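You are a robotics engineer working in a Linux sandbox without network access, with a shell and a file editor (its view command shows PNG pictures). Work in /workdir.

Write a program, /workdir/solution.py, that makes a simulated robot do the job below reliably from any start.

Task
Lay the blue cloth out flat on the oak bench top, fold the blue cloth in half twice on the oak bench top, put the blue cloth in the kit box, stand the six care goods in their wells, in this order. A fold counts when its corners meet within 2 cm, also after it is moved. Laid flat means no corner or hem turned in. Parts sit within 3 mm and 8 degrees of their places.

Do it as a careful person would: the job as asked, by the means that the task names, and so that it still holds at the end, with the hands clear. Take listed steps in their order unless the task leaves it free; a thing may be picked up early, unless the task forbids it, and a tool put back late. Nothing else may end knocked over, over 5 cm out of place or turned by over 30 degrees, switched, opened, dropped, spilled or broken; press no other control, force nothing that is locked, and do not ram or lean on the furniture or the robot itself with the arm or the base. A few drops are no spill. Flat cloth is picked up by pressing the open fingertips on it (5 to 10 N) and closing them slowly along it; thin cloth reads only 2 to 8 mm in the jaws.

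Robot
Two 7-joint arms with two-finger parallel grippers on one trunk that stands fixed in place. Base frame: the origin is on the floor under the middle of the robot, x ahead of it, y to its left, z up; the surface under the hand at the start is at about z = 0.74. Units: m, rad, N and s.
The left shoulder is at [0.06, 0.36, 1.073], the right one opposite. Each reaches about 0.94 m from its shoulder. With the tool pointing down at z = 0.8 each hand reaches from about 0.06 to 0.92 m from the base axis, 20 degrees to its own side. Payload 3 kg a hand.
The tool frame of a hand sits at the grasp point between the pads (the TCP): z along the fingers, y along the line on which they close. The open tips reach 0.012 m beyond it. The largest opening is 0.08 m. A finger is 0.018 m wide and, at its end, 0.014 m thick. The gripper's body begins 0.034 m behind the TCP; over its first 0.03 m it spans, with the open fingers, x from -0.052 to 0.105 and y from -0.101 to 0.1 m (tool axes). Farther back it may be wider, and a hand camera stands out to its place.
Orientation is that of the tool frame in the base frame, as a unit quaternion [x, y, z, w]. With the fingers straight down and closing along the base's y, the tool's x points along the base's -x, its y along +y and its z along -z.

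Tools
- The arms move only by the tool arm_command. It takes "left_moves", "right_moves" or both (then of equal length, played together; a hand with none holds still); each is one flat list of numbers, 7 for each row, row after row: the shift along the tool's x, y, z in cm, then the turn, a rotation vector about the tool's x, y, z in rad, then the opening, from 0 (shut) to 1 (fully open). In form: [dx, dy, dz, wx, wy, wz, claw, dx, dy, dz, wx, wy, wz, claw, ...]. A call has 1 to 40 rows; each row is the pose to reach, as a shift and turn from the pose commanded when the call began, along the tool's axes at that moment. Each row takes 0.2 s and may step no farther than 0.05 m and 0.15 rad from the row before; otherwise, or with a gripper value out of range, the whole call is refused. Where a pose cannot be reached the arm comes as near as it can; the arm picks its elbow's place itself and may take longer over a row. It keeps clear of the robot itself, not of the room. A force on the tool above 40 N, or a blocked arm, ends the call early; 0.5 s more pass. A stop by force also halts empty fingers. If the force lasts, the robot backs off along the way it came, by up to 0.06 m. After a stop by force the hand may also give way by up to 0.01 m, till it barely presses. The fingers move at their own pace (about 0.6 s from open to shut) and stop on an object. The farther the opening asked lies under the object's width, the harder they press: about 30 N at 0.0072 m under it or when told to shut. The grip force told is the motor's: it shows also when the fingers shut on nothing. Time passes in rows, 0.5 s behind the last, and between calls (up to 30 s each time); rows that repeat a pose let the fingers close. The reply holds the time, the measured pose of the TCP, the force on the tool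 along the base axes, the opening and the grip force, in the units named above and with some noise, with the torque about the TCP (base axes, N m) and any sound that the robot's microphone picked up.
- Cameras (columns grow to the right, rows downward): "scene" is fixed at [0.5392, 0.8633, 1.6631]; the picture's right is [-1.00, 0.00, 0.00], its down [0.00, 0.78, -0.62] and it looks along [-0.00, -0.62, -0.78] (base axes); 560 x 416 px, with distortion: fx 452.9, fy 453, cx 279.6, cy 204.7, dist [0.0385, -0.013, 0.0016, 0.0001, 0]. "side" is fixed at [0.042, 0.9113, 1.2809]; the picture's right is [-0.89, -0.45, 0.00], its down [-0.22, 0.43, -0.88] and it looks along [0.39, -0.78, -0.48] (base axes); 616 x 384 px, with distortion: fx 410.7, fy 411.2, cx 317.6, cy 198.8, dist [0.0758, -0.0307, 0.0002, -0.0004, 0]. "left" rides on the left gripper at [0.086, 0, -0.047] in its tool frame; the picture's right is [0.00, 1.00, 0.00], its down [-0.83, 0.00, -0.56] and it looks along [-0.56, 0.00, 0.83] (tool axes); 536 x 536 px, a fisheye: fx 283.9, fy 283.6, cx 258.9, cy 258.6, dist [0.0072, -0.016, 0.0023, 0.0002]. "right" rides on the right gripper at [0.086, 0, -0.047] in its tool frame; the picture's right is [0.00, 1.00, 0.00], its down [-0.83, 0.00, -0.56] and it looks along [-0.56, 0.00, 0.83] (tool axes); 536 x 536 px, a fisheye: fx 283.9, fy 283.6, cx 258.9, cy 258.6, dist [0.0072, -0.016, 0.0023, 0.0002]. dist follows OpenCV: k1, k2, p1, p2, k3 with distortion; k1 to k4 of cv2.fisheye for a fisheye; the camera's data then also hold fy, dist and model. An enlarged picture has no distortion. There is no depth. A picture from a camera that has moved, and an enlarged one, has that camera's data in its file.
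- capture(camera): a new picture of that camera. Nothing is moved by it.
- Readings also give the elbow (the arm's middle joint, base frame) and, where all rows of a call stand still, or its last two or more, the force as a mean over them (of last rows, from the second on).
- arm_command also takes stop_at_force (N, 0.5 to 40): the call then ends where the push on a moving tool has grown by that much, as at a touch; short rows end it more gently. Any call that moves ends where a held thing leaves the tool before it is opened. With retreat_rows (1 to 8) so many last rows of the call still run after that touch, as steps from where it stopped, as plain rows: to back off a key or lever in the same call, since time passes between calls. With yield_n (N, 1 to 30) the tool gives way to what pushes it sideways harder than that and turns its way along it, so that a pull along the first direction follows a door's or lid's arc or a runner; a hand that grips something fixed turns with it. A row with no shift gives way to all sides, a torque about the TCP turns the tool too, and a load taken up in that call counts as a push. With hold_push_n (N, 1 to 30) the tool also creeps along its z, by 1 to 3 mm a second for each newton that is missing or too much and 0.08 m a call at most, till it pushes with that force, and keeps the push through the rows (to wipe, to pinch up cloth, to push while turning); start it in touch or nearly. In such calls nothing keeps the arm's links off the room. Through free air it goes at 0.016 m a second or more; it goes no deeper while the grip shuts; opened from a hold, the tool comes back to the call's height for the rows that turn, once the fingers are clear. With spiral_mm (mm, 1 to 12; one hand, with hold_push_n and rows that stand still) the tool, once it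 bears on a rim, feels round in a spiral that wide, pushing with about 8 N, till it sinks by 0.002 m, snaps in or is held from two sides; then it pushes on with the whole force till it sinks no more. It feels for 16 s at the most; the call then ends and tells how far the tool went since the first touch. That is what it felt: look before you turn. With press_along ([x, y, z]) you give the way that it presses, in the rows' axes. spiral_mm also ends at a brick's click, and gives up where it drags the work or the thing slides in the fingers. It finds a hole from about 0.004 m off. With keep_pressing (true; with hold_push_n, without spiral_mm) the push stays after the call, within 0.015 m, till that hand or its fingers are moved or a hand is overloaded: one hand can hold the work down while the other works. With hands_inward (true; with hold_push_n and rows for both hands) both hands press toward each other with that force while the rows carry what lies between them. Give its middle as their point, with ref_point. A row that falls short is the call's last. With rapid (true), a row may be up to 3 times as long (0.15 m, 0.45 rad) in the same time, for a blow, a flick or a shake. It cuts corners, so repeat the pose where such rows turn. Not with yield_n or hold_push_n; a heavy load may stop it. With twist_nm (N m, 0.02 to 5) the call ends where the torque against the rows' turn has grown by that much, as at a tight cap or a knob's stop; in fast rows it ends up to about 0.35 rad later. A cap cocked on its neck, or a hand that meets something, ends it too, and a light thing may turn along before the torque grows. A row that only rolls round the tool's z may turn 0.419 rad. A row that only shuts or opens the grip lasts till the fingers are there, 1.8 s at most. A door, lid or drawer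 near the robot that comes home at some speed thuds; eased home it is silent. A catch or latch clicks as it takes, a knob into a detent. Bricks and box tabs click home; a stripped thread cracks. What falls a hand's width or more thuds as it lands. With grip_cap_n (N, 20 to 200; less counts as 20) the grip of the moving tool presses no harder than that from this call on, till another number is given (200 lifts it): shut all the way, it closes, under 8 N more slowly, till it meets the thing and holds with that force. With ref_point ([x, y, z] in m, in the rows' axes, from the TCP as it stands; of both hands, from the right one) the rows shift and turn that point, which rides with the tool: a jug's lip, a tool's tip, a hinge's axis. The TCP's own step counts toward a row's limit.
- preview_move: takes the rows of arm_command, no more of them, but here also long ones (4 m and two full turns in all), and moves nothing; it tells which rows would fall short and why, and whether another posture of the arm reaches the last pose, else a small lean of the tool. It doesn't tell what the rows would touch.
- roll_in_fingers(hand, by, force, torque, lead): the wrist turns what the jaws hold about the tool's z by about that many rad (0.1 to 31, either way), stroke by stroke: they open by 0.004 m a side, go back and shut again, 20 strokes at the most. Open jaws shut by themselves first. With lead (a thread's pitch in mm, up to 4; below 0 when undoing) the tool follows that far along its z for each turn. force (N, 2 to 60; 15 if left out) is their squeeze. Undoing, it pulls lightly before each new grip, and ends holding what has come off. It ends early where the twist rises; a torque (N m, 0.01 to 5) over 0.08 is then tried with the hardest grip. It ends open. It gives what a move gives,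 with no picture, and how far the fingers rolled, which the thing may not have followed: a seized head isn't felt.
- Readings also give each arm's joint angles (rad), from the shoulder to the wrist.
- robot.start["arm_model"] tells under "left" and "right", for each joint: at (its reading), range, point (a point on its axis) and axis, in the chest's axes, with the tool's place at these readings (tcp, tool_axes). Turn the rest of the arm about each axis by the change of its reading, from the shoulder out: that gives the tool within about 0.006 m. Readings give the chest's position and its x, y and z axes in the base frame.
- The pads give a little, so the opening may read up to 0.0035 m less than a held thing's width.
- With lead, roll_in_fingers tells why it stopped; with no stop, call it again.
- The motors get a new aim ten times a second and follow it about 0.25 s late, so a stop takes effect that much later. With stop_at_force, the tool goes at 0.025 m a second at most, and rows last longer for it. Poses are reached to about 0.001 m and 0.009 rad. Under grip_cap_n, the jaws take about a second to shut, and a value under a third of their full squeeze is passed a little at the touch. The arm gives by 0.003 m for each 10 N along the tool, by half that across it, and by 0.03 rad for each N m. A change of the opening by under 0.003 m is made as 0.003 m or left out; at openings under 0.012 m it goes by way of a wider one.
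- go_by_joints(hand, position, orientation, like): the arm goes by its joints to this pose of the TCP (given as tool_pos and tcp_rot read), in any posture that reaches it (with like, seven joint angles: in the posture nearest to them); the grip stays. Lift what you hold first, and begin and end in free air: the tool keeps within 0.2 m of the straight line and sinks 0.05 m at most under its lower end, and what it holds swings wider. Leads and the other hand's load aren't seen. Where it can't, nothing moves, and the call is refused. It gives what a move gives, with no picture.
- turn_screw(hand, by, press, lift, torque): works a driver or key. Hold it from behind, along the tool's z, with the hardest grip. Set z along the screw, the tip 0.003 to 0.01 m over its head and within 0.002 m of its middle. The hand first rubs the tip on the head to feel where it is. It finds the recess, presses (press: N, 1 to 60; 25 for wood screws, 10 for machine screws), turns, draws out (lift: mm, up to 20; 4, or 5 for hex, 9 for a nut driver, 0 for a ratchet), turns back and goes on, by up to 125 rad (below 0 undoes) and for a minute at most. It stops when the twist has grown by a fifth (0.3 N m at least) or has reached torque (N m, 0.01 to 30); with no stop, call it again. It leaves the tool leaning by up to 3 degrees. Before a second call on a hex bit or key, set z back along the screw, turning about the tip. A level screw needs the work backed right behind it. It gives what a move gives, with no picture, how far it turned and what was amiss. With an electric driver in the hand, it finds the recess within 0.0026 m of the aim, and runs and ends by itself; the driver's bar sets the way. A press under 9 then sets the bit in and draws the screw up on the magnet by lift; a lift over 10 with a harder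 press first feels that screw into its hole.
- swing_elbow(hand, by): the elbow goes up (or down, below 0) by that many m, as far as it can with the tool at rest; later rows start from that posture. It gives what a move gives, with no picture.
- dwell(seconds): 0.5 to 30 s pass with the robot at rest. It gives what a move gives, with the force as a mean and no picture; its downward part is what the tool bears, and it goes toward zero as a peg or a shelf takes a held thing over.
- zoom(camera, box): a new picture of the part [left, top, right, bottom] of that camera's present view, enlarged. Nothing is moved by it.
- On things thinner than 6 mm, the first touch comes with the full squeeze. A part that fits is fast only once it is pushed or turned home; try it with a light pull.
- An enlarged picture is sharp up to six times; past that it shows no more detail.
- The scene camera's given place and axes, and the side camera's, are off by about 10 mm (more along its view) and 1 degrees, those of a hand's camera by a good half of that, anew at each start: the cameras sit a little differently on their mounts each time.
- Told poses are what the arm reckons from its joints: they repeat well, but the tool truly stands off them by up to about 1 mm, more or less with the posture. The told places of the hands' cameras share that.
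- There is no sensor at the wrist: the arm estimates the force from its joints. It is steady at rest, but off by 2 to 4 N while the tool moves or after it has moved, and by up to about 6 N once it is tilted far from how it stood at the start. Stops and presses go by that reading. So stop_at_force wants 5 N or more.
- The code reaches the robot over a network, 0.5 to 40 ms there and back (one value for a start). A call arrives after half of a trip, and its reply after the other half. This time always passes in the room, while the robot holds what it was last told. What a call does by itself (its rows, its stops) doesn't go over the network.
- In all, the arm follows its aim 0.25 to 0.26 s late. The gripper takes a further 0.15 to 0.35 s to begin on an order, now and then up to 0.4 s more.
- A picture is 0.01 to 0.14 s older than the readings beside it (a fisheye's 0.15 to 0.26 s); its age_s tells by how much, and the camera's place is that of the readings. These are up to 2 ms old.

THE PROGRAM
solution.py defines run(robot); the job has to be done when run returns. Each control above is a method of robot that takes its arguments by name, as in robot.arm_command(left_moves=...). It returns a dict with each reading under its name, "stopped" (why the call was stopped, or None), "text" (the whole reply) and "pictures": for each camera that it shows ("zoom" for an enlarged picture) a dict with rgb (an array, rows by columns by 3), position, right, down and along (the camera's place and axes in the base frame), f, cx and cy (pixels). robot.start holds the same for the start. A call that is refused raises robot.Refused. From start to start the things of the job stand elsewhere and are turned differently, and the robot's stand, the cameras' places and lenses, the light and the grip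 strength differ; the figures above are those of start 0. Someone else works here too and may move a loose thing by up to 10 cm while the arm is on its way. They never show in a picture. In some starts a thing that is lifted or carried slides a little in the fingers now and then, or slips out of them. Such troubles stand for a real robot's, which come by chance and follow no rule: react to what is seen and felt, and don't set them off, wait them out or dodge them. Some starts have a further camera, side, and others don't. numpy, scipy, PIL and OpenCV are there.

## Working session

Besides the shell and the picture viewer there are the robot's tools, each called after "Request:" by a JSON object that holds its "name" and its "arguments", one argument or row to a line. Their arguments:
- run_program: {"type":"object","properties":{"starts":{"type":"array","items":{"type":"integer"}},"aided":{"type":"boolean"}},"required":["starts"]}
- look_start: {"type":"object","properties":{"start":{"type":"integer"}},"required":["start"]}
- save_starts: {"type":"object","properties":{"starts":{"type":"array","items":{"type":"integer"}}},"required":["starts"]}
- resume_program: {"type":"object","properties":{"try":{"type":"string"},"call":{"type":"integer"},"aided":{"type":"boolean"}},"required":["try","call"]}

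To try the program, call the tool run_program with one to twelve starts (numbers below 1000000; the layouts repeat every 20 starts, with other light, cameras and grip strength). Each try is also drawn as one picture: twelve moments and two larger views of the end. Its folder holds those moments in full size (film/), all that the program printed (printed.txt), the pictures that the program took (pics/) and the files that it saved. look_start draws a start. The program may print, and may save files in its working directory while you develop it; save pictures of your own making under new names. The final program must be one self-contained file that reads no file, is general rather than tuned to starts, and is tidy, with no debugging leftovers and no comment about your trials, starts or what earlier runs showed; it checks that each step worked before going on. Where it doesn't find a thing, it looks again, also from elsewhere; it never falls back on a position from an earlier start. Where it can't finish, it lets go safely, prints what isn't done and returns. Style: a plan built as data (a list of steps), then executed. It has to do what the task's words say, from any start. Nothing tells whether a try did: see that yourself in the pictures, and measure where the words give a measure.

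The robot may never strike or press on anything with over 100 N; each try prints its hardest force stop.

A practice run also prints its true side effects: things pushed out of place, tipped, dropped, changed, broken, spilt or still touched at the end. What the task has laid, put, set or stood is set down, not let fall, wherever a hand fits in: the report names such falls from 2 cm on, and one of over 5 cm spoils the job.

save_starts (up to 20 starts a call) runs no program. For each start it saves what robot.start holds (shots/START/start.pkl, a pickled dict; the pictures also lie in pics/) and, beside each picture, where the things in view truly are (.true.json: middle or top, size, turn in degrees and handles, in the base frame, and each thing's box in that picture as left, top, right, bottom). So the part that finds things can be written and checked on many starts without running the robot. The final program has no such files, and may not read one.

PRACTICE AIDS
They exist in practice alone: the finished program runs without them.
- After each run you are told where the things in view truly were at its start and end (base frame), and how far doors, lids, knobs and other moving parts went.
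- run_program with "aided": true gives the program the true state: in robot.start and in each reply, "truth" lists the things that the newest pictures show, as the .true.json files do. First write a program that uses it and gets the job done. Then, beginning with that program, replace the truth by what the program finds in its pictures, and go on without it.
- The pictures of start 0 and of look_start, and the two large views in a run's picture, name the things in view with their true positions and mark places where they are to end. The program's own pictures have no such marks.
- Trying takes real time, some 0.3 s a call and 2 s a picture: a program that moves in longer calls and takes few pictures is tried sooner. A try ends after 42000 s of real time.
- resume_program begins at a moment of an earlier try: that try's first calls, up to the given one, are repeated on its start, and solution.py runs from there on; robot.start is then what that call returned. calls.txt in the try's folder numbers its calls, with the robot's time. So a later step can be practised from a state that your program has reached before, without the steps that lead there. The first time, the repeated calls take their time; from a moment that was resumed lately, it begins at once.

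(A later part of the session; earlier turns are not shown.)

```bash
cd /workdir; cat src/a_core.py src/d_shape.py src/h_plan.py
```

```text
"""Spread a cloth, fold it twice, put it in the kit box and stand six care goods in their wells."""
from collections import Counter, namedtuple
from contextlib import suppress
from functools import partial
from itertools import chain, permutations, product

import cv2
import numpy as np
from scipy.optimize import least_squares, minimize
from scipy.spatial.transform import Rotation

HANDS = ("left", "right")
SHOULDER = {"left": np.array([0.06, 0.36, 1.073]), "right": np.array([0.06, -0.36, 1.073])}
SIDE = {"left": 1, "right": -1}
UPPER_ARM, FOREARM = 0.3266, 0.3928
ELBOW_KINKS = (0.2554, 0.2116)  # how far these two stand off the arm's line when the joints read 0
BENCH_Z = 0.74
TIP = 0.012                     # the fingertips reach this far beyond the TCP
FULL_GAP = 0.08
CLEAR_Z = 0.90                  # a TCP this high passes over everything on the bench
CAMERA_ON_TOOL = np.array([0.086, 0.0, -0.047])

# yaw: the way the hand's camera faces; lean: the way the fingers point (rad); gap: jaw opening
Pose = namedtuple("Pose", "x y z yaw lean_x lean_y gap", defaults=(0.0, 0.0, 0.0, FULL_GAP))


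class Trouble(Exception):
    """A motion or a step did not come out as planned."""


# ---------------------------------------------------------------- geometry

def unit(angle):
    return np.array([np.cos(angle), np.sin(angle)])


def heading(v):
    return float(np.arctan2(v[1], v[0]))


def norm(v):
    return np.linalg.norm(v, axis=-1)


def wrap(angle, centre=0.0, period=2 * np.pi):
    return (angle - centre + period / 2) % period - period / 2 + centre


def turned(v, angle):
    return np.asarray(v) @ np.array([unit(angle), unit(angle + np.pi / 2)])


def at_height(xy, z):
    xy = np.asarray(xy, float)
    return np.concatenate([xy, np.broadcast_to(z, xy.shape[:-1])[..., None]], -1)


def xy_of(pose):
    return np.array(pose[:2])


def shifted(pose, by, dz=0.0):
    return pose._replace(x=pose.x + by[0], y=pose.y + by[1], z=pose.z + dz)


def leant(pose, by):
    return pose._replace(lean_x=pose.lean_x + by[0], lean_y=pose.lean_y + by[1])


def rotation_of(pose):
    return (Rotation.from_rotvec([pose.lean_y, -pose.lean_x, 0])
            * Rotation.from_euler("z", pose.yaw) * Rotation.from_quat([0, 1, 0, 0]))


def middle_yaw(hand, xy):
    """The yaw at which the last joint is in the middle of its range."""
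    return heading(np.asarray(xy) - SHOULDER[hand][:2]) - SIDE[hand] * np.pi / 4


def wrist_of(hand, pose):
    """From the shoulder to the wrist, with the elbow up."""
    along = rotation_of(pose).apply([0, 0, 1])
    flange = np.array(pose[:3]) - 0.21 * along - SHOULDER[hand]
    outward = at_height(unit(heading(flange)), 0.0)
    outward -= along * (outward @ along)
    return flange - 0.088 * outward / norm(outward)


def posture(hand, pose):
    """The joint angles for a pose, with the elbow over the line from the shoulder to the hand; rough if it leans aside."""
    def angle(a, b, opposite):
        return np.arccos(np.clip((a * a + b * b - opposite ** 2) / (2 * a * b), -1, 1))

    wrist, outward = wrist_of(hand, pose), heading(xy_of(pose) - SHOULDER[hand][:2])
    shoulder = np.arctan2(wrist[:2] @ unit(outward), wrist[2]) - angle(UPPER_ARM, norm(wrist), FOREARM) - ELBOW_KINKS[0]
    elbow = np.pi - angle(UPPER_ARM, FOREARM, norm(wrist)) + sum(ELBOW_KINKS)
    return [-SIDE[hand] * outward, shoulder, 0, elbow, 0, np.pi - shoulder - elbow - unit(outward) @ pose[4:6],
            SIDE[hand] * (pose.yaw - outward)]


def in_reach(hand, pose):
    return (0.222 < norm(wrist_of(hand, pose)) < 0.70 and abs(pose.yaw - middle_yaw(hand, pose[:2])) < 2.65
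            and posture(hand, pose)[5] > -0.55)


def within_reach(hand, pose):
    """The pose, leant towards or away from the shoulder as little as it takes to reach it."""
    outward = unit(heading(xy_of(pose) - SHOULDER[hand][:2]))
    options = (leant(pose, lean * outward) for lean in sorted(np.arange(-0.7, 0.9, 0.05), key=abs))
    return next((option for option in options if 0.235 < norm(wrist_of(hand, option)) < 0.69), pose)


def arm_balls(hand, pose):
    """Balls that cover a hand and its forearm, as rows of x, y, z and radius."""
    on_tool = np.array([(0, y, -0.065, 0.04) for y in np.linspace(-0.07, 0.07, 5)]
                       + [(x, 0, -0.055, 0.027) for x in (-0.028, 0.05, 0.085)]
                       + [(0, 0, z, 0.055) for z in (-0.13, -0.17, -0.21, -0.25)])
    wrist = wrist_of(hand, pose)
    sag = np.sqrt(max(0.365 ** 2 - norm(wrist / 2) ** 2, 0.0))
    forearm = SHOULDER[hand] + np.linspace(wrist, 0.45 * wrist + [0, 0, sag], 8)
    return np.vstack([np.c_[rotation_of(pose).apply(on_tool[:, :3]) + pose[:3], on_tool[:, 3]],
                      at_height(forearm, 0.098)])


def room_between(a, b):
    """The least room between two sets of balls."""
    return (norm(a[:, None, :3] - b[:, :3]) - a[:, 3:] - b[:, 3]).min()


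def pitched(xy, z, yaw, pitch, gap=FULL_GAP):
    """A pose whose fingers lean about the line on which they close; above 0 away from the camera."""
    return Pose(*xy, z, yaw, *(pitch * unit(yaw)), gap)


def pitch_of(pose):
    return float(unit(pose.yaw) @ pose[4:6])


def hand_points(pose):
    """Points over the underside of a hand: fingers, body and camera."""
    fingers = [(x, side * (pose.gap / 2 + t * thick), z) for x in (-0.009, 0.009) for side in (-1, 1)
               for t in (0, 0.5, 1) for z, thick in ((TIP, 0.014), (-0.008, 0.014), (-0.022, 0.026))]
    body = list(product(np.linspace(-0.033, 0.033, 5), np.linspace(-0.103, 0.103, 14), [-0.034]))
    stalks = list(product([-0.052, 0.066, 0.085, 0.105], [-0.025, 0, 0.025], [-0.034]))
    wrist = [(*(0.06 * unit(a)), -0.12) for a in np.arange(8) * np.pi / 4]
    return rotation_of(pose).apply(fingers + body + stalks + wrist) + pose[:3]


def clearance(pose, posts, walls):
    """The least room between a hand and the walls or upright posts (rows of x, y, radius, top)."""
    points = hand_points(pose)
    room = np.maximum(norm(points[:, None, :2] - posts[:, :2]) - posts[:, 2], points[:, 2:] - posts[:, 3])
    return min(room.min(initial=1.0), walls[0] - points[:, 0].max(), points[:, 1].min() - walls[1],
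               points[:, 2].min(where=np.arange(len(points)) >= 36, initial=1.0) - BENCH_Z)


def camera_place(pose):
    return rotation_of(pose).apply(CAMERA_ON_TOOL) + pose[:3]


def view_pose(hand, xy, yaw, height, lean=0.3):
    """The pose that puts the hand's camera at this height as nearly over xy as it gets, looking nearly straight down."""
    x, y, z = at_height(xy, BENCH_Z + height) - camera_place(pitched((0, 0), 0, yaw, -lean))
    pose = pitched((x, y), z, yaw, -lean)
    outward = unit(heading(xy_of(pose) - SHOULDER[hand][:2]))
    nearby = (shifted(pose, by * outward) for by in sorted(np.arange(-0.7, 0.3, 0.01), key=abs))
    return next((near for near in nearby if 0.25 < norm(wrist_of(hand, near)) < 0.67), pose)


# ---------------------------------------------------------------- cameras

OAK = np.array([190.0, 155.0, 110.0])


def balanced(rgb):
    """The picture, smoothed a little and scaled so that the bench top has its usual colour."""
    image = cv2.GaussianBlur(np.asarray(rgb, np.float32), (0, 0), 0.7)
    r, g, b = np.moveaxis(image, -1, 0)
    oak = (r > 50) & (r > g) & (g > 1.08 * b) & (r > 1.25 * b)
    gain = OAK / np.median(image[oak], axis=0) if oak.sum() > 500 else 1.0
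    return (image * gain).astype(np.float32)


def warmth(colour):
    """About 0.26 on oak, near 0 on grey things, below 0 on blue ones."""
    return (colour[..., 0] - colour[..., 2]) / (colour[..., 0] + colour[..., 2] + 10)


def largest_blob(mask):
    _, labels, stats, _ = cv2.connectedComponentsWithStats(mask.astype(np.uint8))
    return labels == 1 + np.argmax(stats[1:, cv2.CC_STAT_AREA]) if len(stats) > 1 else labels > 0


def outlines(mask, low, grain):
    """The outer outlines of a plan's mask, as places, with their areas."""
    found = cv2.findContours(mask.astype(np.uint8), cv2.RETR_EXTERNAL, cv2.CHAIN_APPROX_NONE)[0]
    return [(c[:, 0, ::-1] * grain + low, cv2.contourArea(c) * grain ** 2) for c in found]


class View:
    """A picture of a hand's fisheye camera, with the means to go between pixels and places."""

    def __init__(self, picture, mount=np.zeros(6)):
        self.picture = picture
        self.colour = balanced(picture["rgb"])
        self.hsv = cv2.cvtColor(self.colour, cv2.COLOR_RGB2HSV)
        self.focal = np.array([picture["f"], picture.get("fy", picture["f"])])
        self.centre = np.array([picture["cx"], picture["cy"]])
        self.lens = np.r_[picture["dist"][::-1], 1.0]
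        self.remount(mount)

    def remount(self, mount):
        """Corrects the told camera place by a shift and a turn, both in the camera's axes."""
        told = np.array([self.picture[k] for k in ("right", "down", "along")], float).T
        self.origin = np.array(self.picture["position"], float) + told @ mount[:3]
        self.axes = told @ Rotation.from_rotvec(mount[3:]).as_matrix()

    def pixels(self, points):
        d = (np.asarray(points, float) - self.origin) @ self.axes
        r = np.maximum(norm(d[..., :2]), 1e-9)
        angle = np.minimum(np.arctan2(r, d[..., 2]), 1.5)
        bent = angle * np.polyval(self.lens, angle ** 2)
        return self.centre + self.focal * d[..., :2] * (bent / r)[..., None]

    def rays(self, pixels):
        d = (np.asarray(pixels, float) - self.centre) / self.focal
        bent = np.maximum(norm(d), 1e-9)
        angle = bent
        for _ in range(5):
            angle = bent / np.polyval(self.lens, angle ** 2)
        return at_height(d * (np.sin(angle) / bent)[..., None], np.cos(angle)) @ self.axes.T

    def places(self, pixels, z):
        """Where the rays of these pixels meet the level plane at height z."""
        rays = self.rays(pixels)
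        return self.origin[:2] + rays[..., :2] * (z - self.origin[2]) / np.minimum(rays[..., 2:], -1e-3)

    def sample(self, image, points):
        """The values of an image-sized array at a two-dimensional array of points."""
        uv = self.pixels(points).astype(np.float32)
        return cv2.remap(image, uv[..., 0], uv[..., 1], cv2.INTER_LINEAR)

    def plan(self, low, high, z, grain):
        """The level plane at height z seen from above: cell [i, j] lies at low + grain * (i, j)."""
        grid = np.meshgrid(*(np.arange(a, b, grain) for a, b in zip(low, high)), indexing="ij")
        return self.sample(self.colour, at_height(np.stack(grid, -1), z))


# ---------------------------------------------------------------- arms

class Arms:
    """Moves the hands through poses given in the base frame and keeps the latest readings."""

    def __init__(self, robot):
        self.robot = robot
        self.readings = dict(robot.start)
        self.asked_gap = {h: FULL_GAP if self.gap(h) > FULL_GAP / 2 else 0.0 for h in HANDS}
        self.mount = {h: np.zeros(6) for h in HANDS}
        self.walls = (np.inf, -np.inf)          # x of the wall ahead, y of the wall on the right

    def call(self, control, **arguments):
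        try:
            reply = getattr(self.robot, control)(**arguments)
        except self.robot.Refused as refusal:
            raise Trouble(f"{control} was refused: {refusal}")
        self.readings.update(reply)
        return reply

    def clock(self):
        return float(self.readings["clock"])

    def gap(self, hand):
        return float(self.readings[hand + "_opening"])

    def force(self, hand):
        return np.array(self.readings[hand + "_force"], float)

    def pose(self, hand):
        position = self.readings[hand + "_tool_pos"]
        rotation = Rotation.from_quat(self.readings[hand + "_tcp_rot"])
        along = rotation.apply([0, 0, 1])
        lean = unit(heading(along)) * np.arctan2(norm(along[:2]), -along[2])
        upright = Rotation.from_rotvec([-lean[1], lean[0], 0]) * rotation
        yaw = wrap(heading(upright.apply([-1, 0, 0])), middle_yaw(hand, position[:2]))
        return Pose(*position, yaw, *lean, self.asked_gap[hand])

    def span(self):
        return norm(xy_of(self.pose("left")) - xy_of(self.pose("right")))

    def look(self, hand):
        return View(self.call("capture", camera=hand)["pictures"][hand], self.mount[hand])

    def rows(self, hand, poses):
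        now = self.pose(hand)
        back = rotation_of(now).inv()
        return [round(float(v), 5) for p in poses
                for v in (*back.apply(np.subtract(p[:3], now[:3])) * 100,
                          *(back * rotation_of(p)).as_rotvec(), np.clip(p.gap / FULL_GAP, 0, 1))]

    def move(self, ways, step=0.045, lead=0, rest=0, **options):
        """Takes each hand through its list of poses, together. Returns why it stopped, or None."""
        last = {h: self.pose(h) for h in ways}
        paths = {h: [last[h]] * lead for h in ways}
        for i in range(max(map(len, ways.values()))):
            goal = {h: way[min(i, len(way) - 1)] for h, way in ways.items()}
            change = {h: np.subtract(goal[h], last[h]) for h in ways}
            count = int(np.ceil(max(max(norm(c[:3]) / step, norm(c[3:6]) / 0.13) for c in change.values())))
            if count == 0 and (i == 0 or any(c[6] for c in change.values())):
                count = 1
            for h in ways:
                paths[h] += [Pose(*(last[h] + change[h] * (k + 1) / count))._replace(gap=goal[h].gap)
                             for k in range(count)]
            last = goal
        paths = {h: path + path[-1:] * rest for h, path in paths.items()}
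        rows = 40 if all(np.ptp([p.yaw for p in path]) < 2.6 for path in paths.values()) else 20
        for i in range(0, max(map(len, paths.values())), rows):
            part = {h: path[i:i + rows] for h, path in paths.items()}
            reply = self.call("arm_command", **{h + "_moves": self.rows(h, part[h]) for h in ways}, **options)
            self.asked_gap.update({h: part[h][-1].gap for h in ways})
            if reply["stopped"]:
                return reply["stopped"]
        return None

    def go(self, ways, within=0.015, **options):
        """Like move, but the hands have to arrive."""
        stopped = self.move(ways, **options)
        if stopped:
            raise Trouble(f"stopped on the way: {stopped}")
        for hand, way in ways.items():
            miss = np.subtract(self.pose(hand), way[-1])
            if norm(miss[:3]) > within or norm(miss[3:6]) > 10 * within:
                raise Trouble(f"the {hand} hand fell short")

    def route(self, hand, goal):
        """Up, off the walls, round the shoulder rather than past it, and down to the goal."""
        def inside(pose):
            return pose._replace(x=min(pose.x, self.walls[0] - 0.14), y=max(pose.y, self.walls[1] + 0.14))

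        start, end = (p._replace(z=max(p.z, CLEAR_Z)) for p in (self.pose(hand), goal))
        half = Pose(*np.add(inside(start), inside(end)) / 2)._replace(gap=goal.gap)
        out = [xy_of(p) - SHOULDER[hand][:2] for p in (half, start, end)]
        detour = max(0.0, min(0.36, (norm(out[1]) + norm(out[2])) / 2) - norm(out[0]))
        return [start, inside(start), shifted(half, unit(heading(out[0])) * detour), inside(end), end, goal]

    def travel(self, goals, **options):
        self.go({h: self.route(h, goal) for h, goal in goals.items()}, **options)

    def reach(self, goal, **options):
        """Takes the right hand there. Beside the wall it turns first, by its joints: turning on the way swings the elbow out."""
        start, inside = self.route("right", goal)[:2]
        turn = goal.yaw - middle_yaw("right", goal[:2]) - inside.yaw + middle_yaw("right", inside[:2])
        if self.has_strayed("right") or abs(turn) > 0.6 and self.walls[1] > SHOULDER["right"][1] - 0.3:
            inside = inside._replace(z=max(inside.z, CLEAR_Z + 0.04))
            self.go({"right": [start, inside]}, **options)
            self.by_joints("right", inside._replace(yaw=inside.yaw + turn))
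        self.travel({"right": goal}, **options)

    def has_strayed(self, hand):
        """Whether the elbow is off to one side."""
        return abs(self.readings[hand + "_joint angles"][2]) > 0.45

    def by_joints(self, hand, pose):
        with suppress(Trouble):
            self.call("go_by_joints", hand=hand, position=[float(v) for v in pose[:3]],
                      orientation=rotation_of(pose).as_quat().tolist(), like=[float(v) for v in posture(hand, pose)])

    def look_from(self, hand, poses):
        """A picture of this hand's camera, once the hands are at about these poses, high over the bench."""
        self.travel(poses, within=0.06, rest=1)
        view = self.look(hand)
        for moved in filter(self.has_strayed, poses):
            self.by_joints(moved, self.pose(moved))
        return view

    def park_left(self):
        if norm(np.subtract(self.pose("left"), parked("left"))[:4]) > 0.05:
            self.travel({"left": parked("left")}, within=0.06)

    def part_hands(self):
        """Moves the hands up and away from each other, as far as they will go."""
        across = unit(heading(xy_of(self.pose("left")) - xy_of(self.pose("right")))) + [0, 1]
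        for hand in HANDS * 2:
            self.move({hand: [shifted(self.pose(hand), 0.02 * SIDE[hand] * across, 0.03)]})

    def set_gap(self, hands, gap, **options):
        self.move({h: [self.pose(h)._replace(gap=gap)] for h in hands}, **options)


def parked(hand):
    return Pose(0.56, 0.38 * SIDE[hand], 1.02)


# ---------------------------------------------------------------- the cloth's outline

CLOTH_SIDE = 0.285
BLUNT = 0.0095                  # a corner that falls this short is turned in
STEP = 0.002                    # between the points of an outline

# inward: heading of the bisector; squareness: near 1 for a right angle with straight legs
Vertex = namedtuple("Vertex", "index xy inward angle squareness")
# xy: where two hems would meet; short: how far before that the cloth ends
Tip = namedtuple("Tip", "xy outward short")


def cross(a, b):
    return a[..., 0] * b[..., 1] - a[..., 1] * b[..., 0]


class Shape:
    """The outline of the cloth from above, counter-clockwise."""

    def __init__(self, outline):
        ring = np.vstack([outline, outline[:1]])
        run = np.r_[0, np.cumsum(norm(np.diff(ring, axis=0)))]
        points = np.array([np.interp(np.arange(0, run[-1], STEP), run, column) for column in ring.T]).T
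        area = cross(points, np.roll(points, -1, 0)).sum() / 2
        self.points, self.area = points[::int(np.sign(area))], abs(area)
        self.share = self.area / CLOTH_SIDE ** 2
        moments = cv2.moments(np.float32(self.points))
        self.middle = np.array([moments["m10"], moments["m01"]]) / moments["m00"]
        self.frame = frame = cv2.boxPoints(cv2.minAreaRect(np.float32(self.points * 1000))) / 1000
        self.centre = frame.mean(0)
        self.sides = sorted((frame[1] - frame[0], frame[2] - frame[1]), key=norm)
        self.missing = norm(frame[:, None] - self.points).min(1).max()      # of the worst corner of the frame
        self.vertices = self.find_vertices()
        self.corners = [max(self.vertices, key=lambda v: v.xy @ (corner - self.centre), default=None) for corner in frame]

    def stretch(self, first, last):
        return self.points[np.arange(first, last + 1) % len(self.points)]

    def find_vertices(self, leg=14):
        ahead, behind = (np.roll(self.points, k, 0) - self.points for k in (-leg, leg))
        angle = np.arctan2(cross(ahead, behind), (ahead * behind).sum(1)) % (2 * np.pi)
        sharpest = np.min([np.roll(angle, k) for k in range(-leg, leg + 1)], axis=0)
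        vertices = []
        for i in np.flatnonzero((angle == sharpest) & (angle < 2.4)):
            legs = [self.stretch(i + 2, i + 25), self.stretch(i - 25, i - 2)[::-1]]
            opening = (heading(legs[1][-1] - legs[1][0]) - heading(legs[0][-1] - legs[0][0])) % (2 * np.pi)
            squareness = np.exp(-((opening - np.pi / 2) / 0.35) ** 2 - (max(map(bulge, legs)) / 0.005) ** 2)
            vertices.append(Vertex(i, self.points[i], heading(ahead[i]) + angle[i] / 2, angle[i], squareness))
        return vertices

    def bulge_between(self, a, b):
        """How far the outline strays from the straight line between two vertices, on the nearer way round."""
        i, j = sorted((a.index, b.index))
        return min(bulge(self.stretch(i, j)), bulge(self.stretch(j, i + len(self.points))))

    def spans(self, apart):
        """The lengths between corners that are so many apart: 1 for the hems, 2 for the diagonals."""
        places = np.array([corner.xy for corner in self.corners])
        return norm(places - np.roll(places, -apart, 0))

    def lies_open(self):
        """Whether it all but fills a rectangle of about its own size."""
        short, long = norm(np.array(self.sides))
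        return (self.share > 0.68 and self.area > 0.86 * short * long and long < CLOTH_SIDE + 0.035
                and len(self.vertices) >= 4 and self.missing < 0.06)

    def is_nearly_square(self):
        return self.lies_open() and self.share > 0.86 and self.spans(1).min() > 0.17

    def tip_at(self, corner):
        """Extends the two hems near a corner of the frame until they meet."""
        outward = unit(heading(corner - self.centre))
        away = norm(self.points - corner)
        near = self.points[np.abs(away - max(0.075, 0.04 + 1.45 * away.min())) < 0.03]
        hems = [near[side * cross(near - corner, outward) > 0] for side in (1, -1)]
        (p, u), (q, v) = ((hem.mean(0), np.linalg.svd(hem - hem.mean(0))[2][0]) for hem in hems)
        meet = p + u * cross(q - p, v) / cross(u, v)
        return Tip(meet, outward, float(((meet - self.points) @ outward).min()))

    def tips(self):
        return [self.tip_at(corner) for corner in self.frame]

    def flaps(self):
        """The tips at which a cloth that lies open is turned in."""
        return [tip for tip in self.tips() if tip.short > BLUNT] if self.lies_open() else []

    def middle_lines(self):
        """The middle of the four corners, and the two lines that join the middles of opposite hems."""
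        places = np.array([corner.xy for corner in self.corners])
        middles = (places + np.roll(places, -1, 0)) / 2
        return places.mean(0), middles[:2] - middles[2:]

    def is_flat(self, slack):
        """Whether all four tips show, and no hem or diagonal is short by more than this."""
        return (self.is_nearly_square() and self.share > 0.93 and max(tip.short for tip in self.tips()) < BLUNT
                and max(corner.angle for corner in self.corners) < 2.0 and self.spans(1).min() > CLOTH_SIDE - slack
                and self.spans(2).min() > np.sqrt(2) * (CLOTH_SIDE - slack))

    def is_oblong(self, short, long, within):
        """Whether it fills a rectangle of this size out to its corners."""
        size = norm(np.array(self.sides))
        return bool(len(self.vertices) >= 4 and np.abs(size - [short, long]).max() < within
                    and self.missing < within + 0.004 and self.area > (size[0] - within) * (size[1] - within))

    def is_pack(self, within):
        """Whether it is the square that four quarters make when they lie on each other."""
        return self.is_oblong(CLOTH_SIDE / 2, CLOTH_SIDE / 2, within) and self.missing < within + 0.0015


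def bulge(points):
    chord = points[-1] - points[0]
    return np.abs(cross(points - points[0], chord)).max() / max(norm(chord), 1e-6)


def leg_towards(vertex, other):
    """The heading of that leg of a vertex which points more towards the other vertex."""
    return vertex.inward + vertex.angle / 2 * np.sign(wrap(heading(other.xy - vertex.xy) - vertex.inward))


def pair_merit(shape, a, b):
    """How likely two vertices are the ends of one hem."""
    length = norm(a.xy - b.xy)
    hem = np.exp(-(shape.bulge_between(a, b) / 0.025) ** 2 - ((length - CLOTH_SIDE + 0.005) / 0.03) ** 2)
    pointed = sum(min(2.4 - vertex.angle, 0.8) for vertex in (a, b))
    in_line = sum(np.exp(-(wrap(leg_towards(v, w) - heading(w.xy - v.xy)) / 0.35) ** 2) for v, w in ((a, b), (b, a)))
    return a.squareness + b.squareness + 2 * hem + 0.5 * pointed + 0.4 * in_line + 2 * (1 - abs(length / CLOTH_SIDE - 1))


# ---------------------------------------------------------------- the plan

# undo: how to let go after a failure; back: how many steps earlier to begin again; vital: later steps depend on it
Step = namedtuple("Step", "name action undo tries back vital", defaults=(3, 0, True))


def make_plan(arms):
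    room = Room(arms)
    goods, cloth = Goods(arms, room), Cloth(arms, room)
    spreader, folder = Spreader(cloth), Folder(cloth)
    return [
        Step("look over the bench", room.survey, arms.part_hands),
        *[Step(f"get the {good.name} out of the cloth's way", partial(goods.clear_away, good), goods.let_go,
               tries=5, vital=False) for good in GOODS],
        Step("lay the cloth out flat", spreader.spread, cloth.let_go, tries=1),
        Step("fold the cloth in half", folder.fold_first, cloth.let_go, tries=20, back=1),
        Step("fold the cloth in half again", folder.fold_second, cloth.let_go, tries=20, back=2),
        Step("put the cloth in the kit box", folder.stow, cloth.let_go, tries=20, back=3),
        *[Step(f"stand the {good.name} in its well", partial(goods.stand_in_well, good), goods.let_go,
               tries=5, vital=False) for good in GOODS],
        Step("have every good in its well", goods.check_all, goods.let_go, tries=4, back=len(GOODS), vital=False),
        Step("have the cloth still folded in the box", partial(folder.check_stowed, 0.016), arms.part_hands,
             tries=2, vital=False),
    ]


def execute(plan):
    """Takes the steps in their order, repeating those that fail. Returns the names of those not done."""
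    failures, done, index = Counter(), set(), 0
    while index < len(plan):
        step = plan[index]
        try:
            step.action()
            done.add(index)
            index += 1
        except Trouble as trouble:
            print(f"could not {step.name}: {trouble}")
            with suppress(Trouble):
                step.undo()
            failures[index] += 1
            done -= set(range(index - step.back, index + 1)) if step.vital else {index}
            if failures[index] < step.tries:
                index -= step.back
            elif step.vital:
                break
            else:
                failures[index] = 0
                index += 1
    return [step.name for index, step in enumerate(plan) if index not in done]


def run(robot):
    arms = Arms(robot)
    left_undone = execute(make_plan(arms))
    with suppress(Trouble):
        arms.travel({hand: parked(hand) for hand in HANDS})
    print("not done: " + "; ".join(left_undone) if left_undone else "the job is done")
```

```bash
cd /workdir; cat dev/hooks.py dev/res.py dev/full.py dev/x.py; cat queue.txt; cat rr.sh sumrun.sh lg.sh odd.sh
```

```text
# ================= development hooks
import time as _time, pickle as _pickle
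_T0=_time.time(); _N=[0,0]; _ARMS=[None]; TAG=['']
_print=print
def log(*a):
    with open('log.txt','a') as f, np.printoptions(precision=4,suppress=True,linewidth=200): _print(*a,file=f)
def truth(name):
    for t in _ARMS[0].readings.get('truth') or []:
        if t['name']==name: return t
_TR={}
_call=Arms.call
def _logged(self,control,**kw):
    _ARMS[0]=self
    try: r=_call(self,control,**kw)
    except Trouble as e:
        log('REFUSED',control,e); raise
    _N[0]+=1
    for t in r.get('truth') or []: _TR[t['name']]=t
    if control in('capture','zoom'):
        _N[1]+=1; cam=kw['camera']; c=truth('blue cloth')
        _pickle.dump({'pic':r['pictures'][cam if control=='capture' else 'zoom'],'cloth':c,'mount':self.mount.get(cam),'truth':r.get('truth'),'st':{k:v for k,v in self.readings.items() if k not in('pictures','text','truth')}},open(f'snap{_N[1]:03d}_{TAG[0]}_{cam}.pkl','wb'))
        log(f'#{_N[0]} snap{_N[1]} {cam} {TAG[0]}',(c.get('own_corners'),c.get('lies_open'),c.get('top_z')) if c else '')
    else:
        hs=[h for h in HANDS if h+'_moves' in kw or kw.get('hand')==h]
        n=max([len(kw.get(h+'_moves',[]))//7 for h in HANDS])
        msg=f"#{_N[0]} {control if control!='arm_command' else ''} n={n} {({k:v for k,v in kw.items() if 'moves' not in k and k not in('like','position','orientation','press_along')}) or ''} real={_time.time()-_T0:.0f} clk={r.get('clock')}"
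        if control=='preview_move': msg+=' '+r['text']
        else:
            for h in hs: msg+=f" {h[0].upper()}={np.round(self.pose(h)[:6],4).tolist()} F={r.get(h+'_force')} o={r.get(h+'_opening')} g={r.get(h+'_gripper_force')} e={r.get(h+'_elbow')[1]} q3={r.get(h+'_joint angles')[2]}"
            if r.get('stopped'): msg+=' STOP '+str(r['stopped'])[:200]
            extra=[l for l in r['text'].split('\n') if any(w in l for w in('short','reach','sound','heard','limit','left the')) and not r.get('stopped')]
            if extra: msg+='\nTEXT '+' | '.join(extra)[:400]
        log(msg)
    return r
Arms.call=_logged
_STARTS={(0.6581,0.2306):0,(0.4804,0.0669):1,(0.483,0.0473):2,(0.5956,0.2632):3,(0.676,0.1743):4,(0.5148,0.1834):5,(0.4802,0.0689):6,(0.5914,0.1984):7,(0.4807,0.2654):8,(0.5423,0.1109):9,(0.6035,0.1539):10,(0.6719,0.0375):11,(0.5235,0.2892):12,(0.5981,0.2269):13,(0.5152,0.0684):14,(0.603,0.1384):15,(0.4085,-0.0387):16,(0.4698,0.2728):17,(0.6165,0.19):18,(0.4077,0.0501):19}
def start_id(robot):
    p=np.array(robot.start['left_tool_pos'][:2]); return min(_STARTS.items(),key=lambda kv:np.linalg.norm(p-kv[0]))[1]
def thing(robot,name):
    return [t for t in robot.start['truth'] if t['name']==name][0]

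def report(tag,s=None):
    t=_TR['blue cloth']; c=np.array(t['own_corners'])
    log('SHAPE',tag,*(('area',round(s.area/CLOTH_SIDE**2,3),'frame',np.int32(norm(np.array(s.sides))*1000),'miss',int(s.missing*1000),*((np.int32(s.spans(1)*1000),np.int32(s.spans(2)[:2]*1000)) if s.is_nearly_square() else ()),*(('tips',[round(t.short*1000) for t in s.tips()]) if s.lies_open() else ())) if s else ()),'| open',t['lies_open'],'top',t['top_z'],np.int32([1000*norm(c[i]-c[j]) for i,j in((0,1),(1,2),(2,3),(3,0),(0,2),(1,3))]),np.int32(np.round((c-c.mean(0))[:,:2]*1000)).tolist())
def rebuild(robot,base,gaps=None):
    import glob,re
    a=Arms(robot); room=Room(a); d=f'/workdir/runs/{base}'
    for h in HANDS: a.mount[h]=_pickle.load(open(sorted(glob.glob(f'{d}/snap*see*_{h}.pkl'))[-1],'rb'))['mount']
    l=[l for l in open(d+'/log.txt') if l.startswith('edges')][0]; v=np.array(list(map(float,re.findall(r'-?\d+\.\d*',l))))
    room.edges,room.bay,room.work=v[:4],v[4:6],v[6:8]; a.walls=(v[1]+.005,v[2]-.005)
    room.wells={g:room.bay+[0,-.145] for g in GOODS}
    for f in sorted(glob.glob(f'{d}/snap*.pkl')):
        for t in _pickle.load(open(f,'rb'))['truth'] or []: _TR[t['name']]=t
    room.goods={g:np.array(_TR[g.name]['centre'][:2]) for g in GOODS}
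    C=Cloth(a,room); C.shape=True
    a.asked_gap={h:a.gap(h) if a.gap(h)>.01 else 0.0 for h in HANDS}
    return a,room,C
def variant():
    import fcntl
    with open('/workdir/queue.txt','r+') as f:
        fcntl.flock(f,fcntl.LOCK_EX); L=f.read().strip().split('\n'); f.seek(0); f.truncate(); f.write('\n'.join(L[1:]))
    log('VARIANT',L[0]); return eval('dict('+L[0]+')')
import sys as _sys
V={}
def minutes(): return (_time.time()-_T0)/60
def safely(fn,*a,**k):
    try: fn(*a,**k)
    except Late: raise
    except Exception as e: log('HOOKERR',repr(e))
def after(owner,name,fn):
    f=getattr(owner,name) if owner else globals()[name]
    def g(*a,**k):
        r=f(*a,**k); safely(fn,r,*a,**k); return r
    setattr(owner,name,g) if owner else globals().__setitem__(name,g)
def before(owner,name,fn):
    f=getattr(owner,name)
    def g(*a,**k): safely(fn,*a,**k); return f(*a,**k)
    setattr(owner,name,g)
def found(good,p):
    t=_TR.get(good.name)
    if t: log('found',good.name,'stands' if stands(p) else 'lies','fit',round(p.fit,2),'err',np.round((middle_of_good(good,p)-t['centre'])*1000,1),'tilt',t.get('tilt'),round(np.degrees(np.arccos(p.axis[2]))),'yaw',t.get('yaw'),round(np.degrees(heading(p.axis))))
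_K=[0]; _ACT=['']
def _seen(s,*a,**k):
    who=_sys._getframe(3).f_code.co_name; up=_sys._getframe(4).f_code.co_name
    tag={'fold_first':'f1','check_stowed':'box','fold_second':'f2'}.get(who)
    if not tag: tag=_K[0]; _K[0]+=1
    if 'blue cloth' in _TR: report(tag,s)
after(Cloth,'see',_seen)
after(Room,'survey',lambda r,s:log('edges',s.edges,'bay',s.bay,'work',s.work))
after(None,'locate',lambda r,v,g,*a:found(g,r))
after(None,'fit_slide',lambda r,v,g,f:log('slide',round((r.foot-f)[2]*1000),'fit',round(r.fit,2)))
after(Room,'follow_box',lambda r,*a,**k:log('follow',r))
after(None,'fit_level',lambda r,s,p:_sys._getframe(3).f_code.co_name=='hover_over' and found(s[0].good,r))
before(Goods,'grip',lambda s,pl,p,h:log('pick',h.good.name,np.array(p[:6]),h[1:]))
before(Goods,'release',lambda s:log('release',np.array(s.arms.pose('right')[:3])))
before(Cloth,'check_hold',lambda s,hs:log('hold',{h:s.arms.gap(h) for h in hs}))
before(Spreader,'stroke',lambda s,e:_ACT.__setitem__(0,('BRUSH ' if max(t.short for t in e)>BLUNT else 'SMOOTH ')+str([round(t.short*1000) for t in e])+f' D={norm(e[0].xy-e[1].xy)*1000:.0f}'))
after(Cloth,'gather',lambda r,s,p:log('GATHER',s.arms.gap('left'),s.arms.gap('right'),np.array(p['left'][:4])))
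before(Spreader,'tow',lambda s,sh,aloft:_ACT.__setitem__(0,f'TOW {aloft}'))
before(Spreader,'stretch_and_lay',lambda s,sh,p,o:_ACT.__setitem__(0,f'LAY {o} {s.stalls}'))
def _down(s,poses,*a): log(_ACT[0] or 'DOWN',[np.array(p[:4]) for p in (poses or {}).values()]); _ACT[0]=''
before(Cloth,'come_down',_down)
after(Folder,'easiest',lambda r,*a:log('EASIEST',r))
def print(*a): _print(*a); log('TROUBLE' if a[0].startswith('while') else 'FAILED' if a[0].startswith('could') else 'RESULT',*a)
class Late(Exception): pass
def _late(*a):
    if minutes()>V.get('limit',85): raise Late
before(Spreader,'rehang',_late); before(Spreader,'stroke',_late)
def traced(plan):
    def act(step):
        log('STEP',step.name,'call',_N[0]); TAG[0]='see_'+'-'.join(step.name.split()[:3:2]+step.name.split()[-1:]); step.action()
    return [s._replace(action=partial(act,s)) for s in plan]
def topple(a,room,G,C,seed):
    R='right'; rng=np.random.default_rng(seed)
    s=C.see(); poses=C.pinch_one('left',s.middle,0.,.05,(0,.5,-.5,1,-1)); C.pinch(poses); a.go(C.carry(poses,[(s.middle,.2,0),(room.work+[0,.38],.1,0),(room.work+[0,.38],.04,0)])); a.set_gap(['left'],.05)
    for k,g in enumerate(GOODS):
        TAG[0]='top'
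        try:
            G.pick(g,G.find(g)); p=a.pose(R); xy=xy_of(p)+(room.wells[g]-xy_of(p))*rng.uniform(.2,1.1); xy[0]=max(xy[0],room.edges[0]+.15)
            a.reach(within_reach(R,pitched(xy,.85,p.yaw,.5,0.))); a.set_gap([R],.07); a.call('dwell',seconds=2); a.look(R); log('LYING',_TR[g.name])
        except Trouble as e: log('TOPPLE',e)
def run(robot):
    V.update(variant()); a=Arms(robot); plan=make_plan(a); room=plan[0].action.__self__; G=plan[-2].action.__self__; C=plan[7].action.__self__.cloth; plan=traced(plan)
    try:
        if V.get('topple'): execute(plan[:1]); topple(a,room,G,C,V['topple']); log('UNDONE',execute(plan[-8:-1]))
        elif V.get('quick'): execute(plan[:1]); C.see(); log('UNDONE',execute(plan[-3:-2]))
        else: log('UNDONE',execute(plan))
    except Late: log('LATE')
    a.travel({h:parked(h) for h in HANDS}); a.call('capture',camera='scene')
    for g in GOODS: t=_TR[g.name]; log('END',g.name,t['centre'],t.get('tilt'),np.round((t['centre'][:2]-room.wells[g])*1000))
    report('end')
def _late2(*a):
    if minutes()>V.get('limit',85)+12: raise Late
before(Goods,'stand_in_well',_late2)
def corners(): return np.array(_TR['blue cloth']['own_corners'])
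def I(v): return np.int32(np.round(np.array(v)*1000)).tolist()
def run(robot):
    V.update(variant()); g=V.get; a,room,C=rebuild(robot,g('base','077_start136')); F=Folder(C); room.look_at_box=lambda:None; H='left'
    TAG[0]='see'; cam=[h for h in HANDS if h in robot.start['pictures']][0]; s=C.shape=C.outline_in(a.look(cam)); report('pre',s)
    centre,lines=s.middle_lines(); long=max(lines,key=norm); way=long/norm(long)*np.sign(long[1]); u=turned(way,-np.pi/2); ridge=heading(u)
    c0=corners(); o=np.argsort(c0[:,:2]@way); (Lb,Ub),(Lt,Ut)=[sorted(x,key=lambda i:c0[i,2]) for x in(o[:2],o[2:])]; o=[Ub,Lb,Lt,Ut]
    def tell(tag,cam=H,ref=None):
        TAG[0]=tag; a.call('capture',camera=cam); c=corners()[o]; r=xy_of(a.pose(H)) if ref is None else ref
        log('RES',tag.ljust(7),'y',I(c[:,1]-r[1]),'x',I(c[:,0]-r[0]),'z',I(c[:,2]-.74),'top',_TR['blue cloth']['top_z'],'gap',int(1000*norm(c[:,None,:2]-c[:,:2]).max()),a.gap(H))
    def wipe(poses,turn):
        x=max(room.edges[0]+.12,.47); out=np.array([x,room.edges[3]+g('beyond',.05)]); end=np.array([x,g('endy',.05)]); low=g('low',.03)
        a.go(C.carry(poses,[(middle_of(poses),.17,0),(out,.17,turn),(out,low,turn)]),step=.035,rest=2); tell('hang')
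        a.go(C.carry(poses,[(out-[0,.2],low,turn),(end+[0,.01],.025,turn),(end,.021,turn)]),step=g('speed',.025)); tell('laid')
        a.set_gap(poses,.02); C.rise(poses); TAG[0]='see'; s=C.see(end+[0,.06]); tell('end',ref=end); return s
    gap=g('gap',.08); pose=over_bench(pitched(centre+g('off',0)*u+g('shift',0)*way,0,wrap(ridge,0,np.pi),0,gap),HOVER); poses={H:pose}
    C.come_down(poses); C.rub({H:STILL},g('narrow',0.),g('rows',11),g('force',12),lead=4,rest=6)
    C.lift(poses,.016,step=.006,rest=1)
    if g('narrow'): a.set_gap(poses,0.)
    c=corners(); tell('gath')
    s=wipe(poses,-pose.yaw)
    for k in range(g('tidy',1)):
        xy,w=scoop_spot(s,np.array([0,-1.])); pose=over_bench(pitched(xy,0,wrap(heading(w)+np.pi/2,0,np.pi),0,SCOOP_GAP),HOVER); poses={H:pose}
        C.pinch({H:leant(pose,-SCOOP_LEAN*w)},{H:-w*SCOOP_GAP/2},force=6,level=PRESS+.004)
        s=wipe(poses,-pose.yaw)
#!/bin/sh
for r in "$@"; do for d in runs/${r}_*; do echo "== $d"; grep -E "VARIANT|SHAPE|RES|CALL|STOP|Error|TROUBLE" $d/log.txt | cut -c1-230; done; done
#!/bin/bash
# sumrun.sh RUN : cloth history per start
for d in runs/$1_start*; do f=$d/log.txt; echo "== ${d#*start} $(grep -h VARIANT $f | cut -c9-) real=$(grep -o 'real=[0-9]*' $f | tail -1 | cut -c6-)"; python3 - $f <<'PY'
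import sys,re,numpy as np
o=[]
for l in open(sys.argv[1]):
    w=l.split()
    if l.startswith('SHAPE'):
        if w[1]=='end': continue
        if w[1].isdigit(): o.append(w[3][1:4])
        else:
            c=np.array(eval(l[l.index('[['):])); D=np.linalg.norm(c[:,None]-c,axis=2)
            m=D.max() if w[1][:2]!='f1' else np.sort(D,axis=1)[:,1].max()
            o.append(f"\n   {w[1]} {l[l.index('frame')+6:l.index('|')].strip()} GAP={m:.0f}")
    elif l.startswith('GATHER'): o.append('g'+w[1][3:]+w[2][3:])
    elif l.startswith('CURLS'): o.append('C'+l[6:].strip().replace(' ',''))
    elif l.startswith('FAILED'): o.append('<'+l.split(': ',1)[1].strip()[:40]+'>')
    elif l.startswith(('SMOOTH','LAY ','TOW','TROUBLE','BRUSH')): o.append({'SM':'s','LA':'L','TO':'T','TR':'!','BR':'b'}[l[:2]]+('o' if w[1]=='True' else ''))
print('  ',' '.join(o))
PY
done
#!/bin/sh
# lg.sh RUN START : non-call lines of a log
grep -v '^#\|^left_\|^right_\|^left\|^righ' runs/$1_start$2/log.txt | sed 's/np.float64//g; s/Pose(.*yaw=(\(.\{5\}\).*lean_x=(\(.\{5\}\).*lean_y=(\(.\{5\}\).*gap[^)]*)/yaw \1 \2 \3/' | cut -c1-${3:-170}
#!/bin/sh
# odd.sh RUN : unusual stops
for f in runs/$1_start*/log.txt; do grep -h 'STOP\|^TEXT' $f | grep -v 'changed by as much\|thud\|click' | sed "s|^|$(echo $f | sed "s/.*start//; s/.log.txt//") |; s/ [eog]=[-0-9.]*//g; s/ q3=[-0-9.]*//g; s/real=[0-9]* clk=[0-9.]*//; s/; the commanded.*//; s/\(\.[0-9][0-9]\)[0-9]*/\1/g; s/ out of reach, approached as far as the arm can//" | cut -c1-${2:-260}; done
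```

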